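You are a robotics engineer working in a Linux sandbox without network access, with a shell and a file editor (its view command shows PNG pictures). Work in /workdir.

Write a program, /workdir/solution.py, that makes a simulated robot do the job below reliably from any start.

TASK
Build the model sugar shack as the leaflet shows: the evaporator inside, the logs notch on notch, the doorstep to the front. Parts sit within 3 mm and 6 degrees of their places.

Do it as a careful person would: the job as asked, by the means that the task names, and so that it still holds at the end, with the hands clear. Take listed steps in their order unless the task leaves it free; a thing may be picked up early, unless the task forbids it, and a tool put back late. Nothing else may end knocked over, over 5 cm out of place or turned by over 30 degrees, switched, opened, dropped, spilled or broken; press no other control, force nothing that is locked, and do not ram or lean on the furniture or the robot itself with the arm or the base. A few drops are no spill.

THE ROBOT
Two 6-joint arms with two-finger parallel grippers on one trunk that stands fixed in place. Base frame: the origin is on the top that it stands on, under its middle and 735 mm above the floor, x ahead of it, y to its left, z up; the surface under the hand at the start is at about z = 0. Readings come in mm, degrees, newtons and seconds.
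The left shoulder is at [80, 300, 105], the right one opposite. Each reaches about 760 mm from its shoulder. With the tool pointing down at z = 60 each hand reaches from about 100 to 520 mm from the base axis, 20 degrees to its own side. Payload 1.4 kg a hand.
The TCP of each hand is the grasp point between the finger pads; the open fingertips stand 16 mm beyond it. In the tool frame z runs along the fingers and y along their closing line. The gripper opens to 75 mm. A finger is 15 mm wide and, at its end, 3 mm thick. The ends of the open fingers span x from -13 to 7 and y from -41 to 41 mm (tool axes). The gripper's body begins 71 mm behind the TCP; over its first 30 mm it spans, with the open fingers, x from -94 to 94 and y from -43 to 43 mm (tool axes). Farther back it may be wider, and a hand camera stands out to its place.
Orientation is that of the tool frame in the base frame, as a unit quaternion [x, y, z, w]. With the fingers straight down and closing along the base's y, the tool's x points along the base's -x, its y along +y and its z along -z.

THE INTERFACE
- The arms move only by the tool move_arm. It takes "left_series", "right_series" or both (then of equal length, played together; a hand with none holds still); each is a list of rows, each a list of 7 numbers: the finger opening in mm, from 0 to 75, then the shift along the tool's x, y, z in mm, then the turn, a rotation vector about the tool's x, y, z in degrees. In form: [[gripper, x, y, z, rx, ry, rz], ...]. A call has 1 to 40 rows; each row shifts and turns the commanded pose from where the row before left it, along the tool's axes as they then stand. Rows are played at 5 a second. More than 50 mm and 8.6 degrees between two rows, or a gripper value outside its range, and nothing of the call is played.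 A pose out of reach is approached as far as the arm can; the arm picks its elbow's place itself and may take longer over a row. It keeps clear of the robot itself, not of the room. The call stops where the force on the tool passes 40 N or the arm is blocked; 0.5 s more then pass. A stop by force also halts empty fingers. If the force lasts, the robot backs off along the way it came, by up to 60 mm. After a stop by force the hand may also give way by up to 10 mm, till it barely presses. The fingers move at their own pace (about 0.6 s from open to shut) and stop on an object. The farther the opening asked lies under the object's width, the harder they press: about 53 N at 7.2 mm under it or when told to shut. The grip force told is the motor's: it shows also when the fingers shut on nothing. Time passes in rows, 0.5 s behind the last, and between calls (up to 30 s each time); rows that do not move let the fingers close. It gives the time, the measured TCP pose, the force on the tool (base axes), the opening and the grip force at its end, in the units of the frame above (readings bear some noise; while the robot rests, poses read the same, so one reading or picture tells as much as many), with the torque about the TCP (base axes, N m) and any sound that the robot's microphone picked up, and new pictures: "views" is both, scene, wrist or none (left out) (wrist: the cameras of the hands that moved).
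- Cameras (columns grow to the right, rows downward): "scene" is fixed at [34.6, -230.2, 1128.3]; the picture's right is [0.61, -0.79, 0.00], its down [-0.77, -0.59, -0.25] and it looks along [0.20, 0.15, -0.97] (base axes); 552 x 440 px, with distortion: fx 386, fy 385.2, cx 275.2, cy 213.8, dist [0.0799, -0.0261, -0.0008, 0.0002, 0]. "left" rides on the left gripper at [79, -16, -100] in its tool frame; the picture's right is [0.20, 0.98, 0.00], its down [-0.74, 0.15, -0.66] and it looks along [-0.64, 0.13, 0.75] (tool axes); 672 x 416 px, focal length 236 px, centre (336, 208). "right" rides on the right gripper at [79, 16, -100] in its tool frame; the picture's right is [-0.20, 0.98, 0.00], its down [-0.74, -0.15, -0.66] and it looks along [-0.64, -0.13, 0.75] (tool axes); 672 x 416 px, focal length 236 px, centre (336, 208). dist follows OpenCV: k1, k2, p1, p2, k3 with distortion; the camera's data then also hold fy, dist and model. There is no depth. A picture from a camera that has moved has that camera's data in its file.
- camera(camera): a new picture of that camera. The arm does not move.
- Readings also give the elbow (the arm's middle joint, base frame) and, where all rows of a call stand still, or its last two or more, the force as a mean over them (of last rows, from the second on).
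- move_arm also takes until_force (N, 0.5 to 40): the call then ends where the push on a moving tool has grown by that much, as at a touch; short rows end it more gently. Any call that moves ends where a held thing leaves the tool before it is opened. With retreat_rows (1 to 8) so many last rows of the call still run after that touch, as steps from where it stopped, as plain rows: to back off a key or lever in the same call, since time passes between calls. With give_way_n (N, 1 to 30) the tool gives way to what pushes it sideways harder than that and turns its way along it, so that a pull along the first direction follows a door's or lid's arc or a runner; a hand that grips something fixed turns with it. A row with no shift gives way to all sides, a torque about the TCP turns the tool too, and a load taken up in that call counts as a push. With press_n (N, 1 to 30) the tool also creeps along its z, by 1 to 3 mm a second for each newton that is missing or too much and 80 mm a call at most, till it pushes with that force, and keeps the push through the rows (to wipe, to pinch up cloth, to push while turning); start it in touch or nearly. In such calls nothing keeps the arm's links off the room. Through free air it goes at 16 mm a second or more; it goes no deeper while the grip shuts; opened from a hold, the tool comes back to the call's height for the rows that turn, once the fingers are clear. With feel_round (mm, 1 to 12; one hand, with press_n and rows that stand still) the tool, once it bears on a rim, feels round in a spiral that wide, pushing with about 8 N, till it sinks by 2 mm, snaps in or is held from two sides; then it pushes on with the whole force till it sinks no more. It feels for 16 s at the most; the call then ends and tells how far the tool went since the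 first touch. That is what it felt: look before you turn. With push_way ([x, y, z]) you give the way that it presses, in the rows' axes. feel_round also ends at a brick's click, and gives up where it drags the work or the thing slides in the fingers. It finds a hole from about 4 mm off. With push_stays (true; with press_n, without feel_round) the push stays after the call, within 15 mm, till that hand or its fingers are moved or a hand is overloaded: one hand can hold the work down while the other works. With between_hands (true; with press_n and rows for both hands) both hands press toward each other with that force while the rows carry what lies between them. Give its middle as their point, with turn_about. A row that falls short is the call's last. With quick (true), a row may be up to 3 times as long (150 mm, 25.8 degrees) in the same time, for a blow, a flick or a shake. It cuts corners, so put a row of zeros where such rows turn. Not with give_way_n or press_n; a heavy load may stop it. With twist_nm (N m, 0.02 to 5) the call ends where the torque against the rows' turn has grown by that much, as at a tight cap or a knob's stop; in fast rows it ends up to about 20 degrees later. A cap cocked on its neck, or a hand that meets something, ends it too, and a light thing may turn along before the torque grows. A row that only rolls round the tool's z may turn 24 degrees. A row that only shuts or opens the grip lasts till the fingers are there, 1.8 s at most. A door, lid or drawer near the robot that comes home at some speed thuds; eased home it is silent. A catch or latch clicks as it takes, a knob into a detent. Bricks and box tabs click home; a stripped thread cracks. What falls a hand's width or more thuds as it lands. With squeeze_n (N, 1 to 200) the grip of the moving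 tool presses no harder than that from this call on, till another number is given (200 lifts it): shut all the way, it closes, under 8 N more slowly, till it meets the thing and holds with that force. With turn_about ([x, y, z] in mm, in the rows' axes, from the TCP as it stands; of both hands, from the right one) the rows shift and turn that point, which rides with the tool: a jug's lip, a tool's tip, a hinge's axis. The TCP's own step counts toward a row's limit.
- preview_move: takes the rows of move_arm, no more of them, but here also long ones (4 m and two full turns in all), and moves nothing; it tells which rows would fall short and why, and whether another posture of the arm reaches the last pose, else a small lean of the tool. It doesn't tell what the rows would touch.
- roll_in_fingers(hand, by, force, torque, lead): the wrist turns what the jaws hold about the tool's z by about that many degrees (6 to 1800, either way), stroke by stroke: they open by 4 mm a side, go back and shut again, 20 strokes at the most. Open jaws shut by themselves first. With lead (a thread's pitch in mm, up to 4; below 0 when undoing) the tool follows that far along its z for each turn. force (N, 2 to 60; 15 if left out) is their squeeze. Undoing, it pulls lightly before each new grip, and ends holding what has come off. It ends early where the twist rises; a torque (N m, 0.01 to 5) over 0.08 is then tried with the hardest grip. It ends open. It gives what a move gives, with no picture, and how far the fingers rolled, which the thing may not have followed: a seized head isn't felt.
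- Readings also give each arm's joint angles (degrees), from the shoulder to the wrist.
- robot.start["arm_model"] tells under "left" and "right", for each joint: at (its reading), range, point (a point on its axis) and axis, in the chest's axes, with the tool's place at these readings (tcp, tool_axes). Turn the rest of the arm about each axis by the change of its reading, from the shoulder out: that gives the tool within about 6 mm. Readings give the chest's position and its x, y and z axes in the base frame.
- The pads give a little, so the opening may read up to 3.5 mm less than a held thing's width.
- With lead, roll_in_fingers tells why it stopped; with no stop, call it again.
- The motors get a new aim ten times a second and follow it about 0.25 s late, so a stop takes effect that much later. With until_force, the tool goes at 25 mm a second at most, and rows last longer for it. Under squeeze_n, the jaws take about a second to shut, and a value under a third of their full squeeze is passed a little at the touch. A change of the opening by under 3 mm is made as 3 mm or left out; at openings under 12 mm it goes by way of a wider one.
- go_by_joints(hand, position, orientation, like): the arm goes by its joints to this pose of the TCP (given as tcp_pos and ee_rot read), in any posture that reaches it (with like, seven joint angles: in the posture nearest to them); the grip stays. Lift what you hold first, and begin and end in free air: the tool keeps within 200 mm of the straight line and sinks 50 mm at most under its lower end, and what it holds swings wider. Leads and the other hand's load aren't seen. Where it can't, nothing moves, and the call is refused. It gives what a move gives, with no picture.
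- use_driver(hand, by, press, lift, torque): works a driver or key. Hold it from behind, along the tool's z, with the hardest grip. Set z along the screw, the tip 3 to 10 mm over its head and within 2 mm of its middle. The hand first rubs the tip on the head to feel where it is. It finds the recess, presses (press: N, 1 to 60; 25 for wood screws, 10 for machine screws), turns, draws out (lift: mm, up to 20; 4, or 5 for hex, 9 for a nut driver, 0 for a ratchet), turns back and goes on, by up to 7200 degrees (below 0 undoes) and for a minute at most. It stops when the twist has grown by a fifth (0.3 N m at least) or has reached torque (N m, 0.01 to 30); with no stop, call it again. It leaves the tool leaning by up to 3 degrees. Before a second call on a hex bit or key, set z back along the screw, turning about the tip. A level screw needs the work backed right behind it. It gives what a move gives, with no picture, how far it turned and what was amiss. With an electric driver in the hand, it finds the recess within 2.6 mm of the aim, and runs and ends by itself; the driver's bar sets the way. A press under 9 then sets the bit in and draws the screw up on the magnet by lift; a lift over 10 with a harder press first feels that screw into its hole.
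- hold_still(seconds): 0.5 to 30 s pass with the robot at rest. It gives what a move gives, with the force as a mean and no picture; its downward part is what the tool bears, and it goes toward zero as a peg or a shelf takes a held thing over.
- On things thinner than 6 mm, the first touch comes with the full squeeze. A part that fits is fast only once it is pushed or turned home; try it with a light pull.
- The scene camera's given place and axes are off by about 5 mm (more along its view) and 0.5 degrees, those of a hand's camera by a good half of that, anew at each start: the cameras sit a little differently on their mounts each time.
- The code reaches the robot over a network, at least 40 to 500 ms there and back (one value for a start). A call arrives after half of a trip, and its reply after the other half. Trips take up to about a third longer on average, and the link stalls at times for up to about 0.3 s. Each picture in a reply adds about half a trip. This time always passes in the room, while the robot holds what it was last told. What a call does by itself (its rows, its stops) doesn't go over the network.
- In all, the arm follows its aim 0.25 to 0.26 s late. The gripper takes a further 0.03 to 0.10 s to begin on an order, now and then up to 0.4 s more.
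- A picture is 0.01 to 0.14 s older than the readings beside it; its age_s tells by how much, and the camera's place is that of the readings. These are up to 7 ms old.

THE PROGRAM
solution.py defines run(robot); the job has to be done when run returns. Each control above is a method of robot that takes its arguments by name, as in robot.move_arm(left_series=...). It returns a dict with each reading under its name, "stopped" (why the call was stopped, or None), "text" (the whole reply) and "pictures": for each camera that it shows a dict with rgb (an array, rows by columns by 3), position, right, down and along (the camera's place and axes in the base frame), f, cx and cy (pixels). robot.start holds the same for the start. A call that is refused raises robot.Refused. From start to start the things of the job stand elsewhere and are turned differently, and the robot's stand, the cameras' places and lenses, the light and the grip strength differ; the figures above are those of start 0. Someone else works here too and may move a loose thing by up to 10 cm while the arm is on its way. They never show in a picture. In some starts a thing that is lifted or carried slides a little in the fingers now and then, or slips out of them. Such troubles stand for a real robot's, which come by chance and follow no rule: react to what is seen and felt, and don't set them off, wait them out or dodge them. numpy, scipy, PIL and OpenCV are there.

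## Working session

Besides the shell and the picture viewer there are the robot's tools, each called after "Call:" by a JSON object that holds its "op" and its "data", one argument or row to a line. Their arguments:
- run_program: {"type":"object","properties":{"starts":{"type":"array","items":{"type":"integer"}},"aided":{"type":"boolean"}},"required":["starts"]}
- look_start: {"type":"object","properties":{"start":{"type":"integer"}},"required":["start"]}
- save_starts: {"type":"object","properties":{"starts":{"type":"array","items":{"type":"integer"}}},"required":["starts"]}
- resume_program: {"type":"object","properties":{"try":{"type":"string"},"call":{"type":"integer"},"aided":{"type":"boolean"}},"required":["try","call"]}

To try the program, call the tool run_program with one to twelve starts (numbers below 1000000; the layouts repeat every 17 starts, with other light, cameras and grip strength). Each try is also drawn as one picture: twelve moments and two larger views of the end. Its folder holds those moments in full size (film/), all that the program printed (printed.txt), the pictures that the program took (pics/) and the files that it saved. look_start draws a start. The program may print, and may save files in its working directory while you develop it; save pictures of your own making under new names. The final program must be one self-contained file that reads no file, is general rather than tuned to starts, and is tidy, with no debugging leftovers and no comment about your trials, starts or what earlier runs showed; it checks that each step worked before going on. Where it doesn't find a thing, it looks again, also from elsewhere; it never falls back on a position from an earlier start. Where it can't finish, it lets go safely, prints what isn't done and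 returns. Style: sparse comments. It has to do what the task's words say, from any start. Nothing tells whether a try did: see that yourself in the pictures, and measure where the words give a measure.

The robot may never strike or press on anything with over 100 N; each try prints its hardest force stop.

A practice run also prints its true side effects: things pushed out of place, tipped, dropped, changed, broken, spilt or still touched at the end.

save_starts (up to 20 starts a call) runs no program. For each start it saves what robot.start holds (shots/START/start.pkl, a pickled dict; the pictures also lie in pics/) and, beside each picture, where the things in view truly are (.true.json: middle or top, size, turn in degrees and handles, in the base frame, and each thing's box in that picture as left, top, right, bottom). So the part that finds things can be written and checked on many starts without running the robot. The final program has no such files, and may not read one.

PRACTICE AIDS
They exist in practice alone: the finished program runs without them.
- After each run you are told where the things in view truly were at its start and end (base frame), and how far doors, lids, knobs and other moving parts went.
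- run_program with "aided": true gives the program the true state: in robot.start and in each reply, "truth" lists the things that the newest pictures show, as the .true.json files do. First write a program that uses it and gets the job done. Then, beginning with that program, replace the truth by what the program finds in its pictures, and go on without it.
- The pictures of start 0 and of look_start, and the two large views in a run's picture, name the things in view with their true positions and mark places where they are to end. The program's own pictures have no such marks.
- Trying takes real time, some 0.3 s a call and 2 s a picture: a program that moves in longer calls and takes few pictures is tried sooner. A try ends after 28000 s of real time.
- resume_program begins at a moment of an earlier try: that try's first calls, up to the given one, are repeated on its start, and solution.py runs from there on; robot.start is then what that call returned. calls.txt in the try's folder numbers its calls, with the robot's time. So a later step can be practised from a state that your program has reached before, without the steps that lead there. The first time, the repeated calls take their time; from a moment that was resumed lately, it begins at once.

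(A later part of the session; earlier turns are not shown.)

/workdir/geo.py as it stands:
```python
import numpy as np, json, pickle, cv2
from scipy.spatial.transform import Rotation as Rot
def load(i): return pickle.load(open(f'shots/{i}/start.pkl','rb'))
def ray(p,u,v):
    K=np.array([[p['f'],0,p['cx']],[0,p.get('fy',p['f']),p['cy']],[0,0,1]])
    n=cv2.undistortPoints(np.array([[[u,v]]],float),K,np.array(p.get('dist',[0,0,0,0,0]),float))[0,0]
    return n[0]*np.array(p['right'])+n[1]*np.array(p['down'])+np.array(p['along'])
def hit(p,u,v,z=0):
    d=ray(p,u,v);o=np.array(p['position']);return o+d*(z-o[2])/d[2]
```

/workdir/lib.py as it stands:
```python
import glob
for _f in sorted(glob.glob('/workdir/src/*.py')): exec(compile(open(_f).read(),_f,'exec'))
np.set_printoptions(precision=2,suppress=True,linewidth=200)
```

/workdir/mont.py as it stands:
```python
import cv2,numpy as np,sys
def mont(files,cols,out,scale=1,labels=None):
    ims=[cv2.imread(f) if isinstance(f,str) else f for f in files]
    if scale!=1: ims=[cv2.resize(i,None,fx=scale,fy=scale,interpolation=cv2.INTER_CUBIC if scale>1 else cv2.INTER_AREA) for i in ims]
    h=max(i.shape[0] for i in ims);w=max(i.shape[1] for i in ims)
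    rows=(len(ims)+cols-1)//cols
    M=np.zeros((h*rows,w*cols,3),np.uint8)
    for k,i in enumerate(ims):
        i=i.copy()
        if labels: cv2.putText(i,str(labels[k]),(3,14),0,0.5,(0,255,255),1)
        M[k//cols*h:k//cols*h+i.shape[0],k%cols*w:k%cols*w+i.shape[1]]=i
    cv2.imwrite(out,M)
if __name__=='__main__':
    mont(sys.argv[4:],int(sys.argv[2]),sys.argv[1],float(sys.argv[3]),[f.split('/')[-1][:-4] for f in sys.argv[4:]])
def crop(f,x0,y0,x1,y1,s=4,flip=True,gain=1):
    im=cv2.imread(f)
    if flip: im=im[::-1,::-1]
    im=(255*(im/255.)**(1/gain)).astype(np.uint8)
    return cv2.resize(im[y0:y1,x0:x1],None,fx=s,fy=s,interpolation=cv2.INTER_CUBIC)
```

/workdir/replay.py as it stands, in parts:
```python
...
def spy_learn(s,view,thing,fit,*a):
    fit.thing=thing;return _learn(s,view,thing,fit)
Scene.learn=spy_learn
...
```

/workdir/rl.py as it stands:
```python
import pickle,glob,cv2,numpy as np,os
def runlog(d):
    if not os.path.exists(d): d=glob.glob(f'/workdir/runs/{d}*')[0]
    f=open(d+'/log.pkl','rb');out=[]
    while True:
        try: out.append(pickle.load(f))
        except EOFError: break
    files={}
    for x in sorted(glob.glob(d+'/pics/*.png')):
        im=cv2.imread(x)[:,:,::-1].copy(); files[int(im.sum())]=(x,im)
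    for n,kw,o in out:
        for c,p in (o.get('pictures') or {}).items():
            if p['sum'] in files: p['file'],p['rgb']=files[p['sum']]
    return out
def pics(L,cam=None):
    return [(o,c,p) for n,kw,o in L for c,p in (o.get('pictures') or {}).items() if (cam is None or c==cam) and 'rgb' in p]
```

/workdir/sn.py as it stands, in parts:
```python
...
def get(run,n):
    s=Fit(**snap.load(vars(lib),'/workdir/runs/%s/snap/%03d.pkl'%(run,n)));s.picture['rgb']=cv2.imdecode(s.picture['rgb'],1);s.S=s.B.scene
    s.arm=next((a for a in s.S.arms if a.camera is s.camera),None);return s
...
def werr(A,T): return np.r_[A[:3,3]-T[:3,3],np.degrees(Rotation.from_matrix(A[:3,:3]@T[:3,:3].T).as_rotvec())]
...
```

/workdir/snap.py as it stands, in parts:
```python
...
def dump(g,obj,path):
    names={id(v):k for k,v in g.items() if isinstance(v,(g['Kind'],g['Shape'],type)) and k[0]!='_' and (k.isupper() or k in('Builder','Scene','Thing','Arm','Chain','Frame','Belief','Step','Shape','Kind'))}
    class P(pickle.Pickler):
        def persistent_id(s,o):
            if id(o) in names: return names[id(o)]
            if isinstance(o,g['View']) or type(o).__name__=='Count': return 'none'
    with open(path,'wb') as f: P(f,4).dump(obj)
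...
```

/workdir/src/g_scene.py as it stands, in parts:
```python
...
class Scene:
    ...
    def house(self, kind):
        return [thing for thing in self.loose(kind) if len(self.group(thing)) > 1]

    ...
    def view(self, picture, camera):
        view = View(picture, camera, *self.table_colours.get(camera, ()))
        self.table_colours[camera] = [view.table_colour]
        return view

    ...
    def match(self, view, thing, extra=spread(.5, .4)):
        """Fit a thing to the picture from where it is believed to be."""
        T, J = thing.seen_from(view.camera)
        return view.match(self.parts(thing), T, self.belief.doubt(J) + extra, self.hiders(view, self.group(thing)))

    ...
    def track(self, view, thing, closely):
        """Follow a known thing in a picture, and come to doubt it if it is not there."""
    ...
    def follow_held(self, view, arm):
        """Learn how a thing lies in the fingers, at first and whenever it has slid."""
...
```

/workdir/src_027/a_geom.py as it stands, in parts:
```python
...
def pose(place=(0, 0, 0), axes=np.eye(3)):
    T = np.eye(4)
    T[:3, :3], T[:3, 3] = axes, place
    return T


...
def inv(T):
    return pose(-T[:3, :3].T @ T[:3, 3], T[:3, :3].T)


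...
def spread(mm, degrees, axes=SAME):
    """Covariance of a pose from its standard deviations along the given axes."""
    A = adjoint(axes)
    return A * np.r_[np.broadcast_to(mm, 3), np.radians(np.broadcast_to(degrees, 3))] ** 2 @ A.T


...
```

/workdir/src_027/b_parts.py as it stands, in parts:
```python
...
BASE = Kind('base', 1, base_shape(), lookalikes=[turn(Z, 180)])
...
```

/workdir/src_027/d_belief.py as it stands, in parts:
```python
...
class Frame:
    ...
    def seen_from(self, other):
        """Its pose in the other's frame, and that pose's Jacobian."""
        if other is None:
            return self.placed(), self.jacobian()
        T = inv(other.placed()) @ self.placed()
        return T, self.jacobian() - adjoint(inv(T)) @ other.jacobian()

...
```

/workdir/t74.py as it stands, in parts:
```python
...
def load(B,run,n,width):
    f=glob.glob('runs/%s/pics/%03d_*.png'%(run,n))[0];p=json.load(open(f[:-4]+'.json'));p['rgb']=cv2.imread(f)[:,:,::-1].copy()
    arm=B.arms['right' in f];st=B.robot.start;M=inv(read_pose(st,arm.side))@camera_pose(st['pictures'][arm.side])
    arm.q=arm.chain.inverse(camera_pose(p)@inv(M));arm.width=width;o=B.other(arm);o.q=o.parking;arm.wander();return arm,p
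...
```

```bash
cd /workdir; sed -i 's/fit.thing=thing;return _learn(s,view,thing,fit)$/fit.thing=thing;return _learn(s,view,thing,fit,*a)/' replay.py; cat > t80.py <<'E'
from sn import *
import sys,glob,pickle
from multiprocessing import Pool
def f(run):
    out=[]
    for n in range(10,len(glob.glob('runs/%s/snap/*'%run))+1):
        try: s=get(run,n)
        except Exception: continue
        S=s.S;B=s.B
        if not S.house(BASE): continue
        base=B.base;view=S.view(s.picture,s.camera);whole=S.match(view,base)
        if whole is None: continue
        S.track(view,base,False)
        if s.arm and s.arm.held: S.follow_held(view,s.arm)
        for i,st in enumerate(B.steps):
            t=st.thing
            if t and t.parent is base:
                a=S.match(view,t,spread(.3,.3))
                if a is None: continue
                b=S.match(view,t,spread(3,4,pose(t.kind.middle))) if a.match<.8 else None
                T=inv(base.seen_from(view.camera)[0])
                out.append((run,n,i,whole.match,a.share,a.area,a.count,a.match,a.colour,a.score,*( (b.match,b.score,b.count,*werr(T@b.frame,t.seat)[:3]) if b else (0,)*6),bool(s.arm and s.arm.held)))
    return out
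if __name__=='__main__':
    with Pool(2) as p: R=sum(p.map(f,sys.argv[1:],1),[])
    pickle.dump(R,open('/tmp/t80.pkl','wb'))
E
time python3 t80.py 027_start103 027_start109 025_start18 025_start19 025_start21 025_start22 025_start23 025_start24
python3 - <<'E'
import pickle,numpy as np
R=pickle.load(open('/tmp/t80.pkl','rb'));print(len(R))
for r in R:
    if r[4]>.3 and r[7]<.62 and r[6]>40: print(r[0],r[1],'part',r[2],'whole %.2f share %.2f area %.0f n %.0f m %.2f col %.2f s %.2f | loose m %.2f s %.2f n %.0f d %.1f %.1f %.1f'%r[3:16],r[16])
E
```

```text
4068
027_start103 75 part 2 whole 0.82 share 0.36 area 1027 n 42 m 0.23 col -0.14 s 0.14 | loose m 0.57 s 0.32 n 21 d -2.3 0.5 -2.6 False
027_start103 81 part 3 whole 0.89 share 0.34 area 1350 n 57 m 0.50 col 0.30 s 0.29 | loose m 0.58 s 0.32 n 55 d -2.3 -0.6 0.8 True
027_start103 82 part 3 whole 0.90 share 0.34 area 1452 n 57 m 0.55 col 0.35 s 0.28 | loose m 0.70 s 0.37 n 41 d 1.4 -0.7 -0.9 True
027_start103 82 part 4 whole 0.90 share 0.42 area 1734 n 57 m 0.48 col 1.60 s 0.22 | loose m 0.73 s 0.36 n 38 d -0.2 -2.0 -1.3 True
027_start103 84 part 3 whole 0.87 share 0.33 area 1328 n 59 m 0.47 col 0.25 s 0.27 | loose m 0.50 s 0.28 n 54 d -0.1 -0.6 -0.6 False
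027_start103 84 part 4 whole 0.87 share 0.45 area 1715 n 57 m 0.58 col 1.66 s 0.22 | loose m 0.72 s 0.29 n 41 d -0.2 -2.9 -1.8 False
027_start103 93 part 10 whole 0.80 share 0.71 area 2108 n 80 m 0.62 col 1.52 s 0.26 | loose m 0.78 s 0.35 n 105 d 3.1 -1.7 -1.2 True
027_start103 96 part 6 whole 0.80 share 0.47 area 1288 n 46 m 0.47 col -0.15 s 0.26 | loose m 0.49 s 0.19 n 41 d 3.3 -0.5 3.5 False
027_start103 100 part 10 whole 0.44 share 0.55 area 5233 n 108 m 0.35 col 0.74 s 0.12 | loose m 0.38 s 0.14 n 93 d -0.1 1.6 1.1 True
027_start103 100 part 11 whole 0.44 share 0.49 area 1849 n 68 m 0.17 col -0.12 s 0.06 | loose m 0.42 s 0.23 n 49 d 2.9 -4.9 -3.5 True
027_start103 100 part 12 whole 0.44 share 0.74 area 8129 n 176 m 0.23 col 1.14 s 0.06 | loose m 0.62 s 0.28 n 150 d 2.3 -3.7 -6.6 True
027_start103 101 part 1 whole 0.43 share 0.99 area 3167 n 147 m 0.61 col 0.50 s 0.22 | loose m 0.62 s 0.25 n 172 d -0.7 1.5 -3.6 True
027_start103 101 part 10 whole 0.43 share 0.55 area 6202 n 97 m 0.40 col 0.78 s 0.14 | loose m 0.88 s 0.38 n 70 d 7.5 0.3 2.5 True
027_start103 101 part 11 whole 0.43 share 0.41 area 1724 n 72 m 0.19 col -0.02 s 0.08 | loose m 0.47 s 0.33 n 66 d 3.7 -3.9 -7.6 True
027_start103 101 part 12 whole 0.43 share 0.73 area 9548 n 175 m 0.28 col 0.97 s 0.07 | loose m 0.61 s 0.28 n 121 d 3.0 -4.6 -7.0 True
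027_start103 102 part 1 whole 0.42 share 0.99 area 3168 n 147 m 0.57 col 0.55 s 0.21 | loose m 0.59 s 0.23 n 160 d -1.6 2.1 -8.8 True
027_start103 102 part 10 whole 0.42 share 0.56 area 6282 n 96 m 0.34 col 0.77 s 0.13 | loose m 0.85 s 0.38 n 72 d 7.1 1.5 2.5 True
027_start103 102 part 11 whole 0.42 share 0.41 area 1781 n 83 m 0.22 col -0.24 s 0.09 | loose m 0.48 s 0.35 n 56 d 3.3 -3.8 -7.6 True
027_start103 102 part 12 whole 0.42 share 0.73 area 9801 n 178 m 0.26 col 0.90 s 0.07 | loose m 0.71 s 0.31 n 108 d 1.8 -3.7 -8.1 True
027_start103 103 part 10 whole 0.46 share 0.51 area 5740 n 97 m 0.43 col 0.74 s 0.15 | loose m 0.38 s 0.13 n 99 d -0.3 -0.2 0.5 True
027_start103 103 part 11 whole 0.46 share 0.46 area 1843 n 68 m 0.33 col -0.11 s 0.20 | loose m 0.46 s 0.32 n 66 d 3.5 -4.0 -7.2 True
027_start103 103 part 12 whole 0.46 share 0.72 area 9643 n 174 m 0.29 col 0.89 s 0.08 | loose m 0.60 s 0.29 n 109 d 1.9 -3.8 -7.9 True
027_start103 104 part 1 whole 0.44 share 0.99 area 3180 n 149 m 0.57 col 0.50 s 0.21 | loose m 0.52 s 0.20 n 137 d -2.2 1.3 -11.4 True
027_start103 104 part 10 whole 0.44 share 0.57 area 6505 n 103 m 0.35 col 0.77 s 0.12 | loose m 0.41 s 0.12 n 92 d 0.4 3.2 -7.3 True
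027_start103 104 part 11 whole 0.44 share 0.39 area 1709 n 72 m 0.27 col -0.39 s 0.10 | loose m 0.48 s 0.34 n 47 d 4.0 -4.5 -9.2 True
027_start103 104 part 12 whole 0.44 share 0.78 area 10198 n 173 m 0.24 col 0.91 s 0.07 | loose m 0.52 s 0.19 n 158 d -1.6 -6.6 -5.6 True
027_start103 105 part 1 whole 0.42 share 1.00 area 3245 n 151 m 0.62 col 0.52 s 0.25 | loose m 0.55 s 0.23 n 148 d -0.3 1.1 1.7 True
027_start103 105 part 10 whole 0.42 share 0.48 area 5521 n 84 m 0.46 col 0.78 s 0.16 | loose m 0.30 s 0.10 n 90 d -0.2 0.3 -1.8 True
027_start103 105 part 11 whole 0.42 share 0.43 area 1781 n 71 m 0.24 col -0.31 s 0.09 | loose m 0.43 s 0.28 n 70 d 4.0 -4.8 -8.6 True
027_start103 105 part 12 whole 0.42 share 0.72 area 9466 n 170 m 0.28 col 0.84 s 0.08 | loose m 0.56 s 0.27 n 113 d 2.9 -5.0 -8.0 True
027_start103 106 part 1 whole 0.40 share 0.99 area 3235 n 148 m 0.56 col 0.37 s 0.22 | loose m 0.51 s 0.22 n 146 d -1.2 1.3 -6.5 True
027_start103 106 part 10 whole 0.40 share 0.56 area 6488 n 96 m 0.37 col 0.72 s 0.14 | loose m 0.40 s 0.14 n 94 d -0.1 0.5 -2.8 True
027_start103 106 part 11 whole 0.40 share 0.45 area 2003 n 73 m 0.13 col -0.63 s 0.05 | loose m 0.50 s 0.34 n 49 d 3.0 -4.8 -10.3 True
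027_start103 106 part 12 whole 0.40 share 0.73 area 9896 n 169 m 0.21 col 0.86 s 0.07 | loose m 0.55 s 0.23 n 102 d 2.5 -5.5 -8.5 True
027_start103 107 part 1 whole 0.42 share 0.99 area 3202 n 149 m 0.60 col 0.38 s 0.24 | loose m 0.57 s 0.24 n 159 d -0.9 0.8 1.6 True
027_start103 107 part 10 whole 0.42 share 0.50 area 5474 n 87 m 0.45 col 0.76 s 0.16 | loose m 0.52 s 0.20 n 79 d 1.1 1.7 -7.5 True
027_start103 107 part 11 whole 0.42 share 0.49 area 2067 n 72 m 0.13 col -0.55 s 0.05 | loose m 0.40 s 0.26 n 70 d 5.1 -5.6 -7.3 True
027_start103 107 part 12 whole 0.42 share 0.73 area 9530 n 175 m 0.19 col 0.80 s 0.06 | loose m 0.55 s 0.23 n 97 d 3.3 -5.3 -9.3 True
027_start103 108 part 1 whole 0.43 share 0.99 area 3182 n 145 m 0.59 col 0.70 s 0.21 | loose m 0.61 s 0.23 n 138 d -1.3 0.8 -10.2 True
027_start103 108 part 10 whole 0.43 share 0.57 area 6355 n 89 m 0.44 col 0.80 s 0.16 | loose m 0.52 s 0.20 n 57 d 1.1 2.4 -8.4 True
027_start103 108 part 11 whole 0.43 share 0.41 area 1798 n 82 m 0.18 col -0.67 s 0.09 | loose m 0.60 s 0.31 n 50 d 3.6 -4.5 -11.7 True
027_start103 108 part 12 whole 0.43 share 0.78 area 10422 n 178 m 0.21 col 0.59 s 0.06 | loose m 0.52 s 0.15 n 133 d 1.2 -7.5 -6.3 True
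027_start103 109 part 1 whole 0.43 share 1.00 area 3202 n 149 m 0.61 col 0.58 s 0.25 | loose m 0.48 s 0.20 n 113 d -0.5 -0.3 2.2 True
027_start103 109 part 10 whole 0.43 share 0.54 area 6088 n 85 m 0.48 col 0.74 s 0.17 | loose m 0.46 s 0.20 n 85 d 0.7 2.4 -5.2 True
027_start103 109 part 11 whole 0.43 share 0.39 area 1620 n 71 m 0.22 col -0.30 s 0.08 | loose m 0.34 s 0.25 n 68 d 4.8 -5.8 -8.8 True
027_start103 109 part 12 whole 0.43 share 0.73 area 9411 n 175 m 0.19 col 0.79 s 0.05 | loose m 0.51 s 0.18 n 102 d 1.8 -6.4 -8.2 True
027_start103 110 part 1 whole 0.42 share 0.99 area 3220 n 147 m 0.57 col 0.48 s 0.21 | loose m 0.57 s 0.24 n 159 d -1.3 1.0 -7.7 True
027_start103 110 part 10 whole 0.42 share 0.57 area 5927 n 65 m 0.52 col 1.05 s 0.22 | loose m 0.40 s 0.16 n 91 d 0.2 2.2 -7.4 True
027_start103 110 part 11 whole 0.42 share 0.44 area 1935 n 72 m 0.20 col -0.57 s 0.06 | loose m 0.40 s 0.30 n 46 d 4.2 -5.3 -9.7 True
027_start103 110 part 12 whole 0.42 share 0.73 area 9809 n 180 m 0.21 col 0.46 s 0.06 | loose m 0.52 s 0.16 n 82 d 3.6 -6.6 -7.4 True
027_start103 111 part 10 whole 0.43 share 0.51 area 5300 n 57 m 0.60 col 0.97 s 0.24 | loose m 0.62 s 0.22 n 85 d 1.2 1.5 -7.8 True
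027_start103 111 part 11 whole 0.43 share 0.51 area 2173 n 74 m 0.13 col -0.79 s 0.06 | loose m 0.41 s 0.28 n 64 d 4.9 -5.9 -8.3 True
027_start103 111 part 12 whole 0.43 share 0.72 area 10152 n 175 m 0.22 col 0.25 s 0.07 | loose m 0.66 s 0.22 n 122 d 2.7 -7.8 -5.0 True
027_start103 112 part 1 whole 0.44 share 0.99 area 3175 n 142 m 0.50 col 0.45 s 0.20 | loose m 0.56 s 0.21 n 139 d -3.2 1.6 -10.0 True
027_start103 112 part 10 whole 0.44 share 0.57 area 6436 n 95 m 0.46 col 0.86 s 0.17 | loose m 0.62 s 0.24 n 90 d -0.1 1.9 -8.5 True
027_start103 112 part 11 whole 0.44 share 0.41 area 1855 n 86 m 0.20 col -0.54 s 0.09 | loose m 0.39 s 0.29 n 54 d 3.8 -5.5 -8.1 True
027_start103 112 part 12 whole 0.44 share 0.72 area 10212 n 173 m 0.25 col 0.52 s 0.07 | loose m 0.70 s 0.21 n 129 d 2.4 -7.2 -5.6 True
027_start103 113 part 1 whole 0.43 share 1.00 area 2852 n 142 m 0.61 col 0.54 s 0.24 | loose m 0.45 s 0.17 n 107 d -0.0 -0.5 1.8 True
027_start103 113 part 10 whole 0.43 share 0.53 area 4626 n 55 m 0.52 col 1.10 s 0.25 | loose m 0.43 s 0.25 n 56 d 1.2 1.5 -7.4 True
027_start103 113 part 11 whole 0.43 share 0.50 area 1904 n 68 m 0.15 col -0.75 s 0.06 | loose m 0.35 s 0.17 n 52 d 4.4 -6.9 -4.7 True
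027_start103 113 part 12 whole 0.43 share 0.74 area 8306 n 181 m 0.19 col 0.47 s 0.06 | loose m 0.66 s 0.21 n 121 d 2.3 -7.4 -6.3 True
027_start103 114 part 1 whole 0.42 share 0.99 area 3264 n 151 m 0.60 col 0.40 s 0.24 | loose m 0.55 s 0.21 n 149 d -0.7 0.8 0.8 True
027_start103 114 part 10 whole 0.42 share 0.47 area 5685 n 91 m 0.60 col 0.65 s 0.21 | loose m 0.51 s 0.18 n 89 d 0.3 2.2 -5.8 True
027_start103 114 part 11 whole 0.42 share 0.41 area 1776 n 74 m 0.20 col -0.26 s 0.07 | loose m 0.41 s 0.27 n 60 d 5.0 -5.9 -9.1 True
027_start103 114 part 12 whole 0.42 share 0.72 area 10077 n 173 m 0.22 col 0.42 s 0.06 | loose m 0.60 s 0.16 n 142 d -1.4 -7.6 -6.7 True
027_start103 115 part 1 whole 0.42 share 0.99 area 3234 n 149 m 0.57 col 0.48 s 0.21 | loose m 0.41 s 0.16 n 138 d -3.3 0.4 -11.3 True
027_start103 115 part 10 whole 0.42 share 0.59 area 6691 n 98 m 0.45 col 0.91 s 0.17 | loose m 0.38 s 0.16 n 93 d -0.5 2.3 -7.9 True
027_start103 115 part 11 whole 0.42 share 0.40 area 1812 n 86 m 0.20 col -0.60 s 0.09 | loose m 0.45 s 0.28 n 55 d 4.2 -5.9 -9.5 True
027_start103 115 part 12 whole 0.42 share 0.73 area 10507 n 181 m 0.20 col 0.28 s 0.06 | loose m 0.61 s 0.18 n 121 d 1.6 -7.9 -6.2 True
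027_start103 116 part 1 whole 0.42 share 1.00 area 3168 n 149 m 0.61 col 0.38 s 0.24 | loose m 0.59 s 0.25 n 164 d -1.4 0.5 1.8 True
027_start103 116 part 10 whole 0.42 share 0.50 area 5221 n 65 m 0.57 col 0.79 s 0.24 | loose m 0.55 s 0.25 n 52 d 0.8 0.9 -8.6 True
027_start103 116 part 11 whole 0.42 share 0.44 area 1818 n 76 m 0.24 col -0.38 s 0.08 | loose m 0.46 s 0.29 n 63 d 4.1 -5.6 -9.0 True
027_start103 116 part 12 whole 0.42 share 0.72 area 9593 n 174 m 0.19 col 0.60 s 0.05 | loose m 0.53 s 0.16 n 136 d -1.3 -6.8 -7.7 True
027_start103 117 part 1 whole 0.42 share 0.99 area 3232 n 148 m 0.56 col 0.43 s 0.20 | loose m 0.52 s 0.21 n 138 d -2.0 1.1 -10.6 True
027_start103 117 part 10 whole 0.42 share 0.56 area 5850 n 80 m 0.44 col 0.97 s 0.18 | loose m 0.61 s 0.22 n 82 d 0.9 1.6 -8.9 True
027_start103 117 part 11 whole 0.42 share 0.42 area 1896 n 77 m 0.18 col -0.63 s 0.08 | loose m 0.40 s 0.28 n 58 d 4.9 -6.0 -9.3 True
027_start103 117 part 12 whole 0.42 share 0.72 area 10151 n 177 m 0.22 col 0.41 s 0.06 | loose m 0.64 s 0.19 n 119 d 2.2 -8.0 -5.9 True
027_start103 118 part 1 whole 0.45 share 1.00 area 3217 n 151 m 0.58 col 0.36 s 0.24 | loose m 0.46 s 0.19 n 114 d -0.7 0.2 2.6 True
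027_start103 118 part 10 whole 0.45 share 0.52 area 5336 n 56 m 0.51 col 0.82 s 0.23 | loose m 0.55 s 0.24 n 53 d 1.0 1.3 -7.9 True
027_start103 118 part 11 whole 0.45 share 0.41 area 1664 n 74 m 0.23 col -0.49 s 0.10 | loose m 0.44 s 0.26 n 64 d 5.1 -6.0 -8.7 True
027_start103 118 part 12 whole 0.45 share 0.73 area 9321 n 174 m 0.29 col 0.92 s 0.08 | loose m 0.70 s 0.22 n 115 d 3.2 -7.6 -6.3 True
027_start103 119 part 1 whole 0.43 share 0.99 area 3204 n 148 m 0.58 col 0.56 s 0.21 | loose m 0.61 s 0.21 n 138 d -3.9 1.2 -13.5 True
027_start103 119 part 10 whole 0.43 share 0.58 area 6693 n 97 m 0.42 col 0.72 s 0.17 | loose m 0.47 s 0.20 n 69 d 0.1 1.9 -7.8 True
027_start103 119 part 11 whole 0.43 share 0.43 area 1942 n 84 m 0.17 col -0.73 s 0.09 | loose m 0.29 s 0.20 n 51 d 6.4 -5.4 -8.6 True
027_start103 119 part 12 whole 0.43 share 0.72 area 10651 n 178 m 0.20 col 0.04 s 0.07 | loose m 0.56 s 0.17 n 108 d 1.2 -8.2 -9.0 True
027_start103 120 part 10 whole 0.43 share 0.54 area 5317 n 57 m 0.53 col 0.78 s 0.26 | loose m 0.46 s 0.26 n 55 d 0.7 1.0 -7.9 True
027_start103 120 part 11 whole 0.43 share 0.49 area 2066 n 74 m 0.09 col -1.41 s 0.09 | loose m 0.23 s 0.10 n 61 d 1.9 -5.7 -6.3 True
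027_start103 120 part 12 whole 0.43 share 0.73 area 9488 n 178 m 0.16 col 0.07 s 0.06 | loose m 0.70 s 0.20 n 106 d 3.0 -8.3 -8.5 True
027_start103 121 part 1 whole 0.41 share 0.99 area 3209 n 149 m 0.55 col 0.61 s 0.21 | loose m 0.54 s 0.22 n 136 d -2.5 0.7 -12.0 True
027_start103 121 part 10 whole 0.41 share 0.59 area 6224 n 63 m 0.42 col 1.03 s 0.20 | loose m 0.52 s 0.25 n 58 d 0.6 1.4 -8.6 True
027_start103 121 part 11 whole 0.41 share 0.45 area 2153 n 71 m 0.07 col -1.45 s 0.11 | loose m 0.07 s 0.10 n 68 d -3.5 2.0 3.8 True
027_start103 121 part 12 whole 0.41 share 0.78 area 10639 n 177 m 0.22 col 0.21 s 0.07 | loose m 0.48 s 0.14 n 124 d -3.1 -10.2 -8.0 True
027_start103 122 part 10 whole 0.42 share 0.56 area 5641 n 56 m 0.50 col 0.99 s 0.25 | loose m 0.52 s 0.26 n 55 d 0.9 1.5 -7.4 True
027_start103 122 part 11 whole 0.42 share 0.53 area 2370 n 97 m 0.08 col -1.40 s 0.07 | loose m 0.11 s 0.15 n 52 d -6.9 -4.9 -1.8 True
027_start103 122 part 12 whole 0.42 share 0.72 area 9521 n 178 m 0.18 col 0.18 s 0.06 | loose m 0.66 s 0.19 n 103 d 3.1 -8.8 -8.9 True
027_start103 123 part 1 whole 0.40 share 0.99 area 3269 n 149 m 0.53 col 0.33 s 0.21 | loose m 0.49 s 0.20 n 139 d -1.3 0.7 -9.9 True
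027_start103 123 part 10 whole 0.40 share 0.58 area 6013 n 63 m 0.44 col 0.84 s 0.21 | loose m 0.52 s 0.23 n 60 d 1.0 0.4 -9.1 True
027_start103 123 part 11 whole 0.40 share 0.44 area 2044 n 69 m 0.05 col -1.40 s 0.08 | loose m 0.06 s 0.10 n 70 d -3.4 1.6 3.5 True
027_start103 123 part 12 whole 0.40 share 0.76 area 10584 n 178 m 0.18 col 0.13 s 0.07 | loose m 0.54 s 0.14 n 105 d -3.7 -9.6 -9.8 True
027_start103 124 part 10 whole 0.42 share 0.53 area 5395 n 54 m 0.46 col 0.74 s 0.23 | loose m 0.52 s 0.26 n 47 d 1.2 0.9 -8.0 True
027_start103 124 part 11 whole 0.42 share 0.48 area 2081 n 75 m 0.11 col -1.36 s 0.09 | loose m 0.35 s 0.14 n 55 d 6.6 -5.0 -9.5 True
027_start103 124 part 12 whole 0.42 share 0.73 area 9580 n 175 m 0.15 col 0.16 s 0.06 | loose m 0.46 s 0.14 n 129 d -1.3 -10.3 -5.9 True
027_start103 125 part 10 whole 0.42 share 0.58 area 6004 n 66 m 0.57 col 0.99 s 0.23 | loose m 0.48 s 0.23 n 65 d 0.7 0.7 -8.7 True
027_start103 125 part 11 whole 0.42 share 0.46 area 2193 n 66 m 0.09 col -1.33 s 0.10 | loose m 0.12 s 0.16 n 80 d -4.3 -2.0 1.8 True
027_start103 125 part 12 whole 0.42 share 0.78 area 10769 n 179 m 0.14 col 0.09 s 0.06 | loose m 0.43 s 0.12 n 158 d -2.5 -10.4 -5.9 True
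027_start109 55 part 2 whole 0.90 share 0.32 area 1175 n 44 m 0.61 col 0.06 s 0.42 | loose m 0.61 s 0.42 n 44 d 0.2 0.7 -0.2 True
027_start109 57 part 2 whole 0.85 share 0.59 area 1796 n 92 m 0.51 col 0.25 s 0.32 | loose m 0.49 s 0.31 n 91 d 0.5 0.5 -0.1 False
027_start109 68 part 2 whole 0.90 share 0.31 area 2256 n 51 m 0.60 col 0.15 s 0.41 | loose m 0.66 s 0.44 n 50 d 0.8 0.6 -0.2 True
027_start109 77 part 2 whole 0.83 share 0.34 area 993 n 44 m 0.45 col -0.28 s 0.29 | loose m 0.42 s 0.24 n 39 d 1.2 0.8 -0.5 False
027_start109 92 part 2 whole 0.88 share 0.35 area 1419 n 66 m 0.61 col 0.50 s 0.25 | loose m 0.70 s 0.29 n 55 d -0.0 0.5 -0.7 True
027_start109 93 part 5 whole 0.91 share 0.42 area 1783 n 58 m 0.62 col 0.56 s 0.21 | loose m 0.65 s 0.28 n 33 d 0.6 1.5 -2.1 True
027_start109 94 part 5 whole 0.87 share 0.41 area 1855 n 55 m 0.45 col 0.52 s 0.15 | loose m 0.72 s 0.29 n 28 d 0.6 0.4 -1.5 True
027_start109 95 part 2 whole 0.87 share 0.35 area 1471 n 67 m 0.58 col 0.44 s 0.25 | loose m 0.72 s 0.30 n 55 d -0.1 0.5 -1.3 False
027_start109 106 part 4 whole 0.85 share 0.31 area 2176 n 83 m 0.58 col 0.34 s 0.19 | loose m 0.63 s 0.17 n 81 d -0.1 -3.5 -2.5 True
027_start109 107 part 4 whole 0.82 share 0.33 area 1940 n 75 m 0.40 col 0.03 s 0.16 | loose m 0.45 s 0.21 n 54 d -0.4 -6.8 -4.8 False
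027_start109 110 part 4 whole 0.81 share 0.40 area 1801 n 56 m 0.58 col 0.39 s 0.14 | loose m 0.60 s 0.17 n 25 d 1.5 -2.4 -2.1 True
027_start109 111 part 4 whole 0.81 share 0.42 area 1978 n 57 m 0.27 col 0.39 s 0.08 | loose m 0.54 s 0.14 n 29 d 1.8 -4.3 -3.8 True
027_start109 112 part 4 whole 0.82 share 0.46 area 2253 n 56 m 0.55 col 0.31 s 0.16 | loose m 0.35 s 0.14 n 31 d 1.0 -4.7 -1.5 True
027_start109 113 part 4 whole 0.86 share 0.37 area 1484 n 51 m 0.61 col 0.24 s 0.13 | loose m 0.65 s 0.19 n 30 d 1.3 -2.6 -3.4 False
027_start109 116 part 9 whole 0.79 share 0.48 area 1210 n 50 m 0.55 col 1.06 s 0.23 | loose m 0.67 s 0.27 n 59 d -1.0 -0.4 0.8 True
027_start109 122 part 1 whole 0.89 share 0.35 area 1434 n 46 m 0.37 col 1.72 s 0.13 | loose m 0.62 s 0.25 n 44 d -3.6 -1.9 -1.5 True
027_start109 125 part 6 whole 0.83 share 0.54 area 771 n 41 m 0.52 col 1.27 s 0.21 | loose m 0.70 s 0.27 n 42 d 0.1 -0.9 -2.5 True
027_start109 125 part 10 whole 0.83 share 0.42 area 672 n 42 m 0.60 col 1.50 s 0.25 | loose m 0.75 s 0.34 n 40 d -1.5 -0.6 1.9 True
027_start109 151 part 16 whole 0.68 share 0.63 area 13487 n 125 m 0.49 col 1.87 s 0.23 | loose m 0.98 s 0.59 n 129 d -7.1 1.9 0.6 False
027_start109 152 part 17 whole 0.60 share 0.68 area 14892 n 159 m 0.61 col 1.65 s 0.16 | loose m 0.95 s 0.32 n 133 d -7.4 0.3 0.3 True
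027_start109 153 part 16 whole 0.75 share 0.71 area 14883 n 142 m 0.60 col 1.92 s 0.36 | loose m 0.97 s 0.61 n 150 d -7.6 1.0 -0.7 False
027_start109 153 part 18 whole 0.75 share 0.83 area 799 n 59 m 0.60 col 0.18 s 0.37 | loose m 0.57 s 0.36 n 59 d 1.3 -0.3 -0.0 False
027_start109 158 part 16 whole 0.67 share 0.30 area 25843 n 96 m 0.57 col 1.45 s 0.19 | loose m 0.88 s 0.40 n 87 d -7.4 1.3 0.3 True
025_start18 76 part 2 whole 0.83 share 0.39 area 1238 n 41 m 0.52 col -0.18 s 0.24 | loose m 0.60 s 0.38 n 28 d -3.6 -0.7 -1.0 False
025_start18 80 part 3 whole 0.92 share 0.32 area 1488 n 57 m 0.61 col 0.44 s 0.32 | loose m 0.77 s 0.46 n 40 d 1.2 -0.6 -0.8 True
025_start18 96 part 2 whole 0.85 share 0.30 area 1929 n 67 m 0.60 col 0.43 s 0.28 | loose m 0.58 s 0.34 n 48 d -0.4 -0.3 -1.9 False
025_start18 98 part 6 whole 0.82 share 0.37 area 2192 n 56 m 0.61 col 1.56 s 0.22 | loose m 0.71 s 0.23 n 55 d -0.6 -1.7 -1.3 False
025_start18 99 part 6 whole 0.86 share 0.37 area 2187 n 56 m 0.58 col 1.52 s 0.21 | loose m 0.63 s 0.22 n 53 d -0.7 -1.7 -1.3 True
025_start18 101 part 4 whole 0.93 share 0.46 area 2040 n 56 m 0.31 col 1.63 s 0.15 | loose m 0.85 s 0.32 n 34 d 0.5 -2.2 -1.7 True
025_start18 122 part 1 whole 0.87 share 0.63 area 1044 n 56 m 0.51 col 1.60 s 0.17 | loose m 0.85 s 0.31 n 46 d -1.9 -3.6 -2.4 False
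025_start18 122 part 4 whole 0.87 share 0.32 area 778 n 46 m 0.61 col 0.24 s 0.20 | loose m 0.63 s 0.21 n 46 d 0.1 -0.3 0.0 False
025_start18 126 part 4 whole 0.90 share 0.39 area 1558 n 48 m 0.30 col 0.15 s 0.17 | loose m 0.62 s 0.36 n 24 d -0.1 -2.3 -1.7 True
025_start18 128 part 1 whole 0.88 share 0.45 area 1797 n 66 m 0.51 col 1.48 s 0.19 | loose m 0.83 s 0.30 n 58 d -0.7 -3.8 -3.4 False
025_start18 135 part 4 whole 0.87 share 0.36 area 1535 n 54 m 0.20 col -0.69 s 0.08 | loose m 0.32 s 0.15 n 52 d -0.1 -3.0 -1.8 True
025_start18 136 part 4 whole 0.87 share 0.39 area 1860 n 56 m 0.28 col -0.29 s 0.08 | loose m 0.27 s 0.08 n 27 d 0.0 -4.1 -2.0 True
025_start18 137 part 4 whole 0.88 share 0.40 area 2064 n 58 m 0.32 col -0.26 s 0.10 | loose m 0.21 s 0.08 n 23 d -0.4 -3.6 -3.0 True
025_start18 138 part 4 whole 0.86 share 0.34 area 1317 n 50 m 0.22 col -0.56 s 0.08 | loose m 0.19 s 0.07 n 44 d -0.5 -3.4 -2.2 False
025_start19 67 part 6 whole 0.84 share 0.30 area 1035 n 50 m 0.56 col 0.43 s 0.34 | loose m 0.56 s 0.35 n 50 d 0.3 0.2 -0.6 True
025_start19 73 part 5 whole 0.93 share 0.47 area 2215 n 63 m 0.27 col 1.14 s 0.16 | loose m 0.89 s 0.36 n 47 d -1.1 1.7 -2.5 True
025_start19 94 part 10 whole 0.87 share 0.54 area 747 n 51 m 0.62 col 0.34 s 0.40 | loose m 0.80 s 0.47 n 48 d -0.7 1.4 -0.5 False
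025_start19 100 part 5 whole 0.90 share 0.37 area 1376 n 50 m 0.38 col -0.49 s 0.12 | loose m 0.38 s 0.15 n 18 d -2.4 4.3 -2.8 True
025_start19 101 part 5 whole 0.89 share 0.36 area 1457 n 52 m 0.38 col -0.22 s 0.08 | loose m 0.40 s 0.13 n 49 d 0.1 1.4 -1.9 True
025_start19 102 part 5 whole 0.90 share 0.37 area 1580 n 53 m 0.36 col -0.27 s 0.11 | loose m 0.38 s 0.13 n 42 d -0.9 3.2 -3.0 True
025_start19 103 part 5 whole 0.87 share 0.32 area 1087 n 48 m 0.34 col -0.41 s 0.10 | loose m 0.41 s 0.28 n 47 d 0.3 6.0 -3.8 False
025_start19 113 part 5 whole 0.85 share 0.49 area 2590 n 56 m 0.56 col -0.03 s 0.22 | loose m 0.51 s 0.16 n 31 d -0.6 2.2 -2.5 False
025_start21 61 part 5 whole 0.91 share 0.63 area 2684 n 97 m 0.58 col 1.53 s 0.31 | loose m 0.85 s 0.35 n 106 d -0.3 2.2 0.8 True
025_start21 63 part 5 whole 0.90 share 0.61 area 2453 n 101 m 0.62 col 1.67 s 0.32 | loose m 0.67 s 0.34 n 106 d -0.3 0.8 -0.1 False
025_start21 96 part 4 whole 0.90 share 0.32 area 1259 n 56 m 0.61 col 0.14 s 0.19 | loose m 0.88 s 0.28 n 49 d -2.2 6.9 3.1 True
025_start21 98 part 4 whole 0.86 share 0.32 area 1572 n 61 m 0.61 col 0.09 s 0.22 | loose m 0.57 s 0.16 n 62 d 0.1 -4.9 -1.5 True
025_start21 99 part 1 whole 0.87 share 0.80 area 1869 n 138 m 0.62 col 0.68 s 0.24 | loose m 0.94 s 0.31 n 129 d 1.6 6.0 -3.5 False
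025_start21 108 part 4 whole 0.84 share 0.45 area 1550 n 50 m 0.42 col 0.69 s 0.16 | loose m 0.61 s 0.30 n 30 d -0.2 -2.0 -2.6 True
025_start21 108 part 6 whole 0.84 share 0.37 area 1478 n 60 m 0.60 col 0.66 s 0.24 | loose m 0.62 s 0.26 n 56 d -0.3 -0.0 -0.9 True
025_start21 111 part 4 whole 0.84 share 0.48 area 1514 n 49 m 0.62 col 0.63 s 0.23 | loose m 0.41 s 0.22 n 31 d -0.4 -1.3 -0.9 False
025_start21 129 part 18 whole 0.86 share 1.00 area 1304 n 94 m 0.61 col 0.79 s 0.28 | loose m 0.56 s 0.25 n 94 d 0.1 -0.5 0.1 False
025_start22 80 part 3 whole 0.89 share 0.35 area 1437 n 57 m 0.45 col 0.05 s 0.22 | loose m 0.48 s 0.21 n 57 d 0.2 -0.5 -0.5 True
025_start22 81 part 3 whole 0.90 share 0.35 area 1529 n 60 m 0.45 col 0.02 s 0.22 | loose m 0.56 s 0.28 n 47 d 0.5 -0.7 -0.3 True
025_start22 82 part 3 whole 0.88 share 0.36 area 1679 n 56 m 0.53 col -0.16 s 0.27 | loose m 0.48 s 0.25 n 61 d -0.4 -0.4 -0.3 True
025_start22 83 part 3 whole 0.88 share 0.34 area 1364 n 55 m 0.60 col 0.10 s 0.25 | loose m 0.52 s 0.24 n 50 d 2.0 -0.7 -0.9 False
025_start23 58 part 2 whole 0.87 share 0.44 area 2015 n 72 m 0.59 col 0.58 s 0.29 | loose m 0.72 s 0.32 n 72 d -0.8 0.3 -0.6 True
025_start23 71 part 4 whole 0.81 share 0.34 area 3756 n 75 m 0.61 col 0.31 s 0.19 | loose m 0.59 s 0.21 n 20 d 0.3 -4.0 -4.4 True
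025_start23 75 part 5 whole 0.86 share 0.52 area 2398 n 59 m 0.55 col -0.09 s 0.26 | loose m 0.36 s 0.16 n 61 d 0.7 -1.8 1.5 True
025_start23 81 part 2 whole 0.86 share 0.35 area 1313 n 62 m 0.54 col 0.51 s 0.27 | loose m 0.74 s 0.29 n 60 d -1.7 0.3 -1.6 True
025_start23 82 part 5 whole 0.88 share 0.41 area 1578 n 53 m 0.53 col 0.14 s 0.15 | loose m 0.51 s 0.23 n 28 d 0.4 2.0 -2.2 True
025_start23 83 part 5 whole 0.83 share 0.40 area 1611 n 52 m 0.19 col 0.16 s 0.08 | loose m 0.21 s 0.12 n 37 d 0.7 2.9 -2.1 True
025_start23 84 part 2 whole 0.84 share 0.34 area 1242 n 60 m 0.62 col 0.53 s 0.31 | loose m 0.70 s 0.33 n 57 d -1.5 0.2 -1.9 False
025_start23 98 part 9 whole 0.83 share 0.32 area 2174 n 78 m 0.58 col 1.59 s 0.19 | loose m 0.80 s 0.25 n 82 d -1.3 -1.6 0.9 True
025_start23 99 part 4 whole 0.82 share 0.37 area 2162 n 72 m 0.62 col 0.40 s 0.21 | loose m 0.48 s 0.18 n 85 d -1.3 -5.5 -1.6 True
025_start23 100 part 4 whole 0.83 share 0.37 area 2263 n 75 m 0.60 col 0.47 s 0.21 | loose m 0.56 s 0.21 n 88 d -1.1 -5.5 -3.6 True
025_start23 101 part 4 whole 0.77 share 0.32 area 1680 n 72 m 0.54 col 0.26 s 0.18 | loose m 0.57 s 0.24 n 78 d -1.0 -5.1 -1.1 False
025_start23 108 part 8 whole 0.83 share 0.54 area 2515 n 66 m 0.57 col 0.12 s 0.19 | loose m 0.45 s 0.16 n 84 d 0.6 -3.3 -4.6 True
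025_start23 110 part 8 whole 0.85 share 0.52 area 2275 n 66 m 0.61 col 0.14 s 0.25 | loose m 0.64 s 0.27 n 66 d 1.0 0.3 0.3 False
025_start23 110 part 11 whole 0.85 share 0.46 area 2868 n 77 m 0.50 col 0.61 s 0.28 | loose m 0.60 s 0.29 n 81 d 0.4 1.1 0.4 False
025_start23 117 part 1 whole 0.83 share 0.56 area 1810 n 66 m 0.60 col 0.96 s 0.21 | loose m 0.62 s 0.23 n 66 d 1.4 -0.8 -2.9 True
025_start23 117 part 5 whole 0.83 share 0.37 area 1177 n 45 m 0.59 col 0.12 s 0.14 | loose m 0.38 s 0.21 n 19 d 0.5 4.1 -3.2 True
025_start23 118 part 5 whole 0.85 share 0.32 area 1002 n 43 m 0.51 col 0.17 s 0.12 | loose m 0.59 s 0.27 n 44 d 0.6 5.9 -3.5 True
025_start23 119 part 5 whole 0.84 share 0.35 area 1161 n 45 m 0.55 col 0.16 s 0.12 | loose m 0.55 s 0.29 n 16 d 0.5 2.0 -1.7 True
025_start23 120 part 5 whole 0.81 share 0.32 area 904 n 42 m 0.52 col 0.24 s 0.12 | loose m 0.42 s 0.12 n 44 d 0.5 3.1 -1.8 False
025_start23 141 part 17 whole 0.78 share 1.00 area 21118 n 197 m 0.60 col -0.07 s 0.40 | loose m 0.59 s 0.41 n 192 d -1.3 2.5 0.4 True
025_start23 142 part 17 whole 0.81 share 1.00 area 20354 n 201 m 0.61 col -0.04 s 0.42 | loose m 0.63 s 0.45 n 195 d -1.6 2.1 0.5 True
025_start23 143 part 17 whole 0.82 share 0.98 area 21145 n 191 m 0.57 col -0.22 s 0.42 | loose m 0.59 s 0.45 n 184 d -1.4 2.4 0.8 True
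025_start24 53 part 2 whole 0.88 share 0.33 area 1311 n 41 m 0.56 col -0.17 s 0.42 | loose m 0.54 s 0.42 n 41 d 0.8 -0.3 0.1 True
025_start24 55 part 2 whole 0.83 share 0.60 area 1905 n 87 m 0.48 col 0.06 s 0.34 | loose m 0.49 s 0.34 n 86 d 1.0 0.2 -0.8 False
025_start24 64 part 2 whole 0.90 share 0.34 area 2686 n 58 m 0.55 col 0.25 s 0.24 | loose m 0.55 s 0.26 n 57 d 0.3 -0.1 -0.0 True
025_start24 66 part 2 whole 0.91 share 0.37 area 3835 n 72 m 0.57 col 0.51 s 0.21 | loose m 0.55 s 0.22 n 80 d 0.2 -0.0 0.1 True
025_start24 67 part 2 whole 0.90 share 0.34 area 2633 n 58 m 0.46 col 0.18 s 0.26 | loose m 0.55 s 0.28 n 25 d 0.3 -0.1 0.1 False
025_start24 81 part 2 whole 0.82 share 0.32 area 1047 n 42 m 0.09 col -1.65 s 0.15 | loose m 0.14 s 0.20 n 34 d -1.0 0.2 -1.1 False
025_start24 90 part 2 whole 0.91 share 0.36 area 1564 n 66 m 0.61 col 0.50 s 0.26 | loose m 0.69 s 0.30 n 64 d -1.0 -0.1 -1.4 True
025_start24 91 part 2 whole 0.92 share 0.37 area 1772 n 71 m 0.58 col 0.55 s 0.28 | loose m 0.72 s 0.34 n 64 d -0.5 -0.1 -0.7 True
025_start24 92 part 5 whole 0.89 share 0.38 area 1798 n 58 m 0.46 col 0.64 s 0.20 | loose m 0.79 s 0.35 n 34 d -0.0 1.2 -1.0 True
025_start24 93 part 2 whole 0.90 share 0.36 area 1592 n 66 m 0.60 col 0.53 s 0.26 | loose m 0.71 s 0.30 n 66 d -0.9 0.1 -1.0 False
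025_start24 102 part 4 whole 0.80 share 0.38 area 2477 n 85 m 0.48 col 0.34 s 0.18 | loose m 0.41 s 0.20 n 75 d -0.7 -7.2 -4.4 True
025_start24 103 part 4 whole 0.83 share 0.38 area 2688 n 87 m 0.51 col 0.54 s 0.19 | loose m 0.45 s 0.18 n 82 d -0.3 -6.2 -5.0 True
025_start24 104 part 4 whole 0.88 share 0.38 area 2984 n 93 m 0.49 col 0.58 s 0.18 | loose m 0.45 s 0.19 n 62 d -0.3 -4.6 -4.2 True
025_start24 105 part 4 whole 0.84 share 0.37 area 2375 n 83 m 0.49 col 0.34 s 0.17 | loose m 0.43 s 0.21 n 79 d -0.8 -7.2 -3.7 False
025_start24 108 part 11 whole 0.85 share 0.44 area 3395 n 87 m 0.62 col 0.73 s 0.34 | loose m 0.62 s 0.33 n 86 d -0.4 -0.2 -0.3 True
025_start24 109 part 11 whole 0.86 share 0.52 area 4449 n 107 m 0.61 col 0.76 s 0.30 | loose m 0.68 s 0.32 n 96 d -0.3 0.8 -0.2 True
025_start24 110 part 4 whole 0.76 share 0.47 area 2450 n 58 m 0.57 col 0.40 s 0.16 | loose m 0.48 s 0.13 n 37 d 1.3 -3.6 -2.4 True
025_start24 110 part 11 whole 0.76 share 0.51 area 4894 n 106 m 0.58 col 0.76 s 0.28 | loose m 0.67 s 0.28 n 104 d 0.6 0.3 0.2 True
025_start24 112 part 4 whole 0.84 share 0.47 area 2415 n 55 m 0.47 col 0.53 s 0.15 | loose m 0.62 s 0.21 n 42 d 0.1 -0.6 -1.2 True
025_start24 121 part 5 whole 0.89 share 0.33 area 1309 n 48 m 0.62 col 0.36 s 0.24 | loose m 0.57 s 0.30 n 32 d 0.2 4.3 -2.1 True
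025_start24 125 part 6 whole 0.86 share 0.51 area 759 n 43 m 0.59 col 1.38 s 0.27 | loose m 0.72 s 0.35 n 42 d -0.9 0.2 1.4 True
real	7m11.728s
user	13m7.382s
sys	0m1.290s
```

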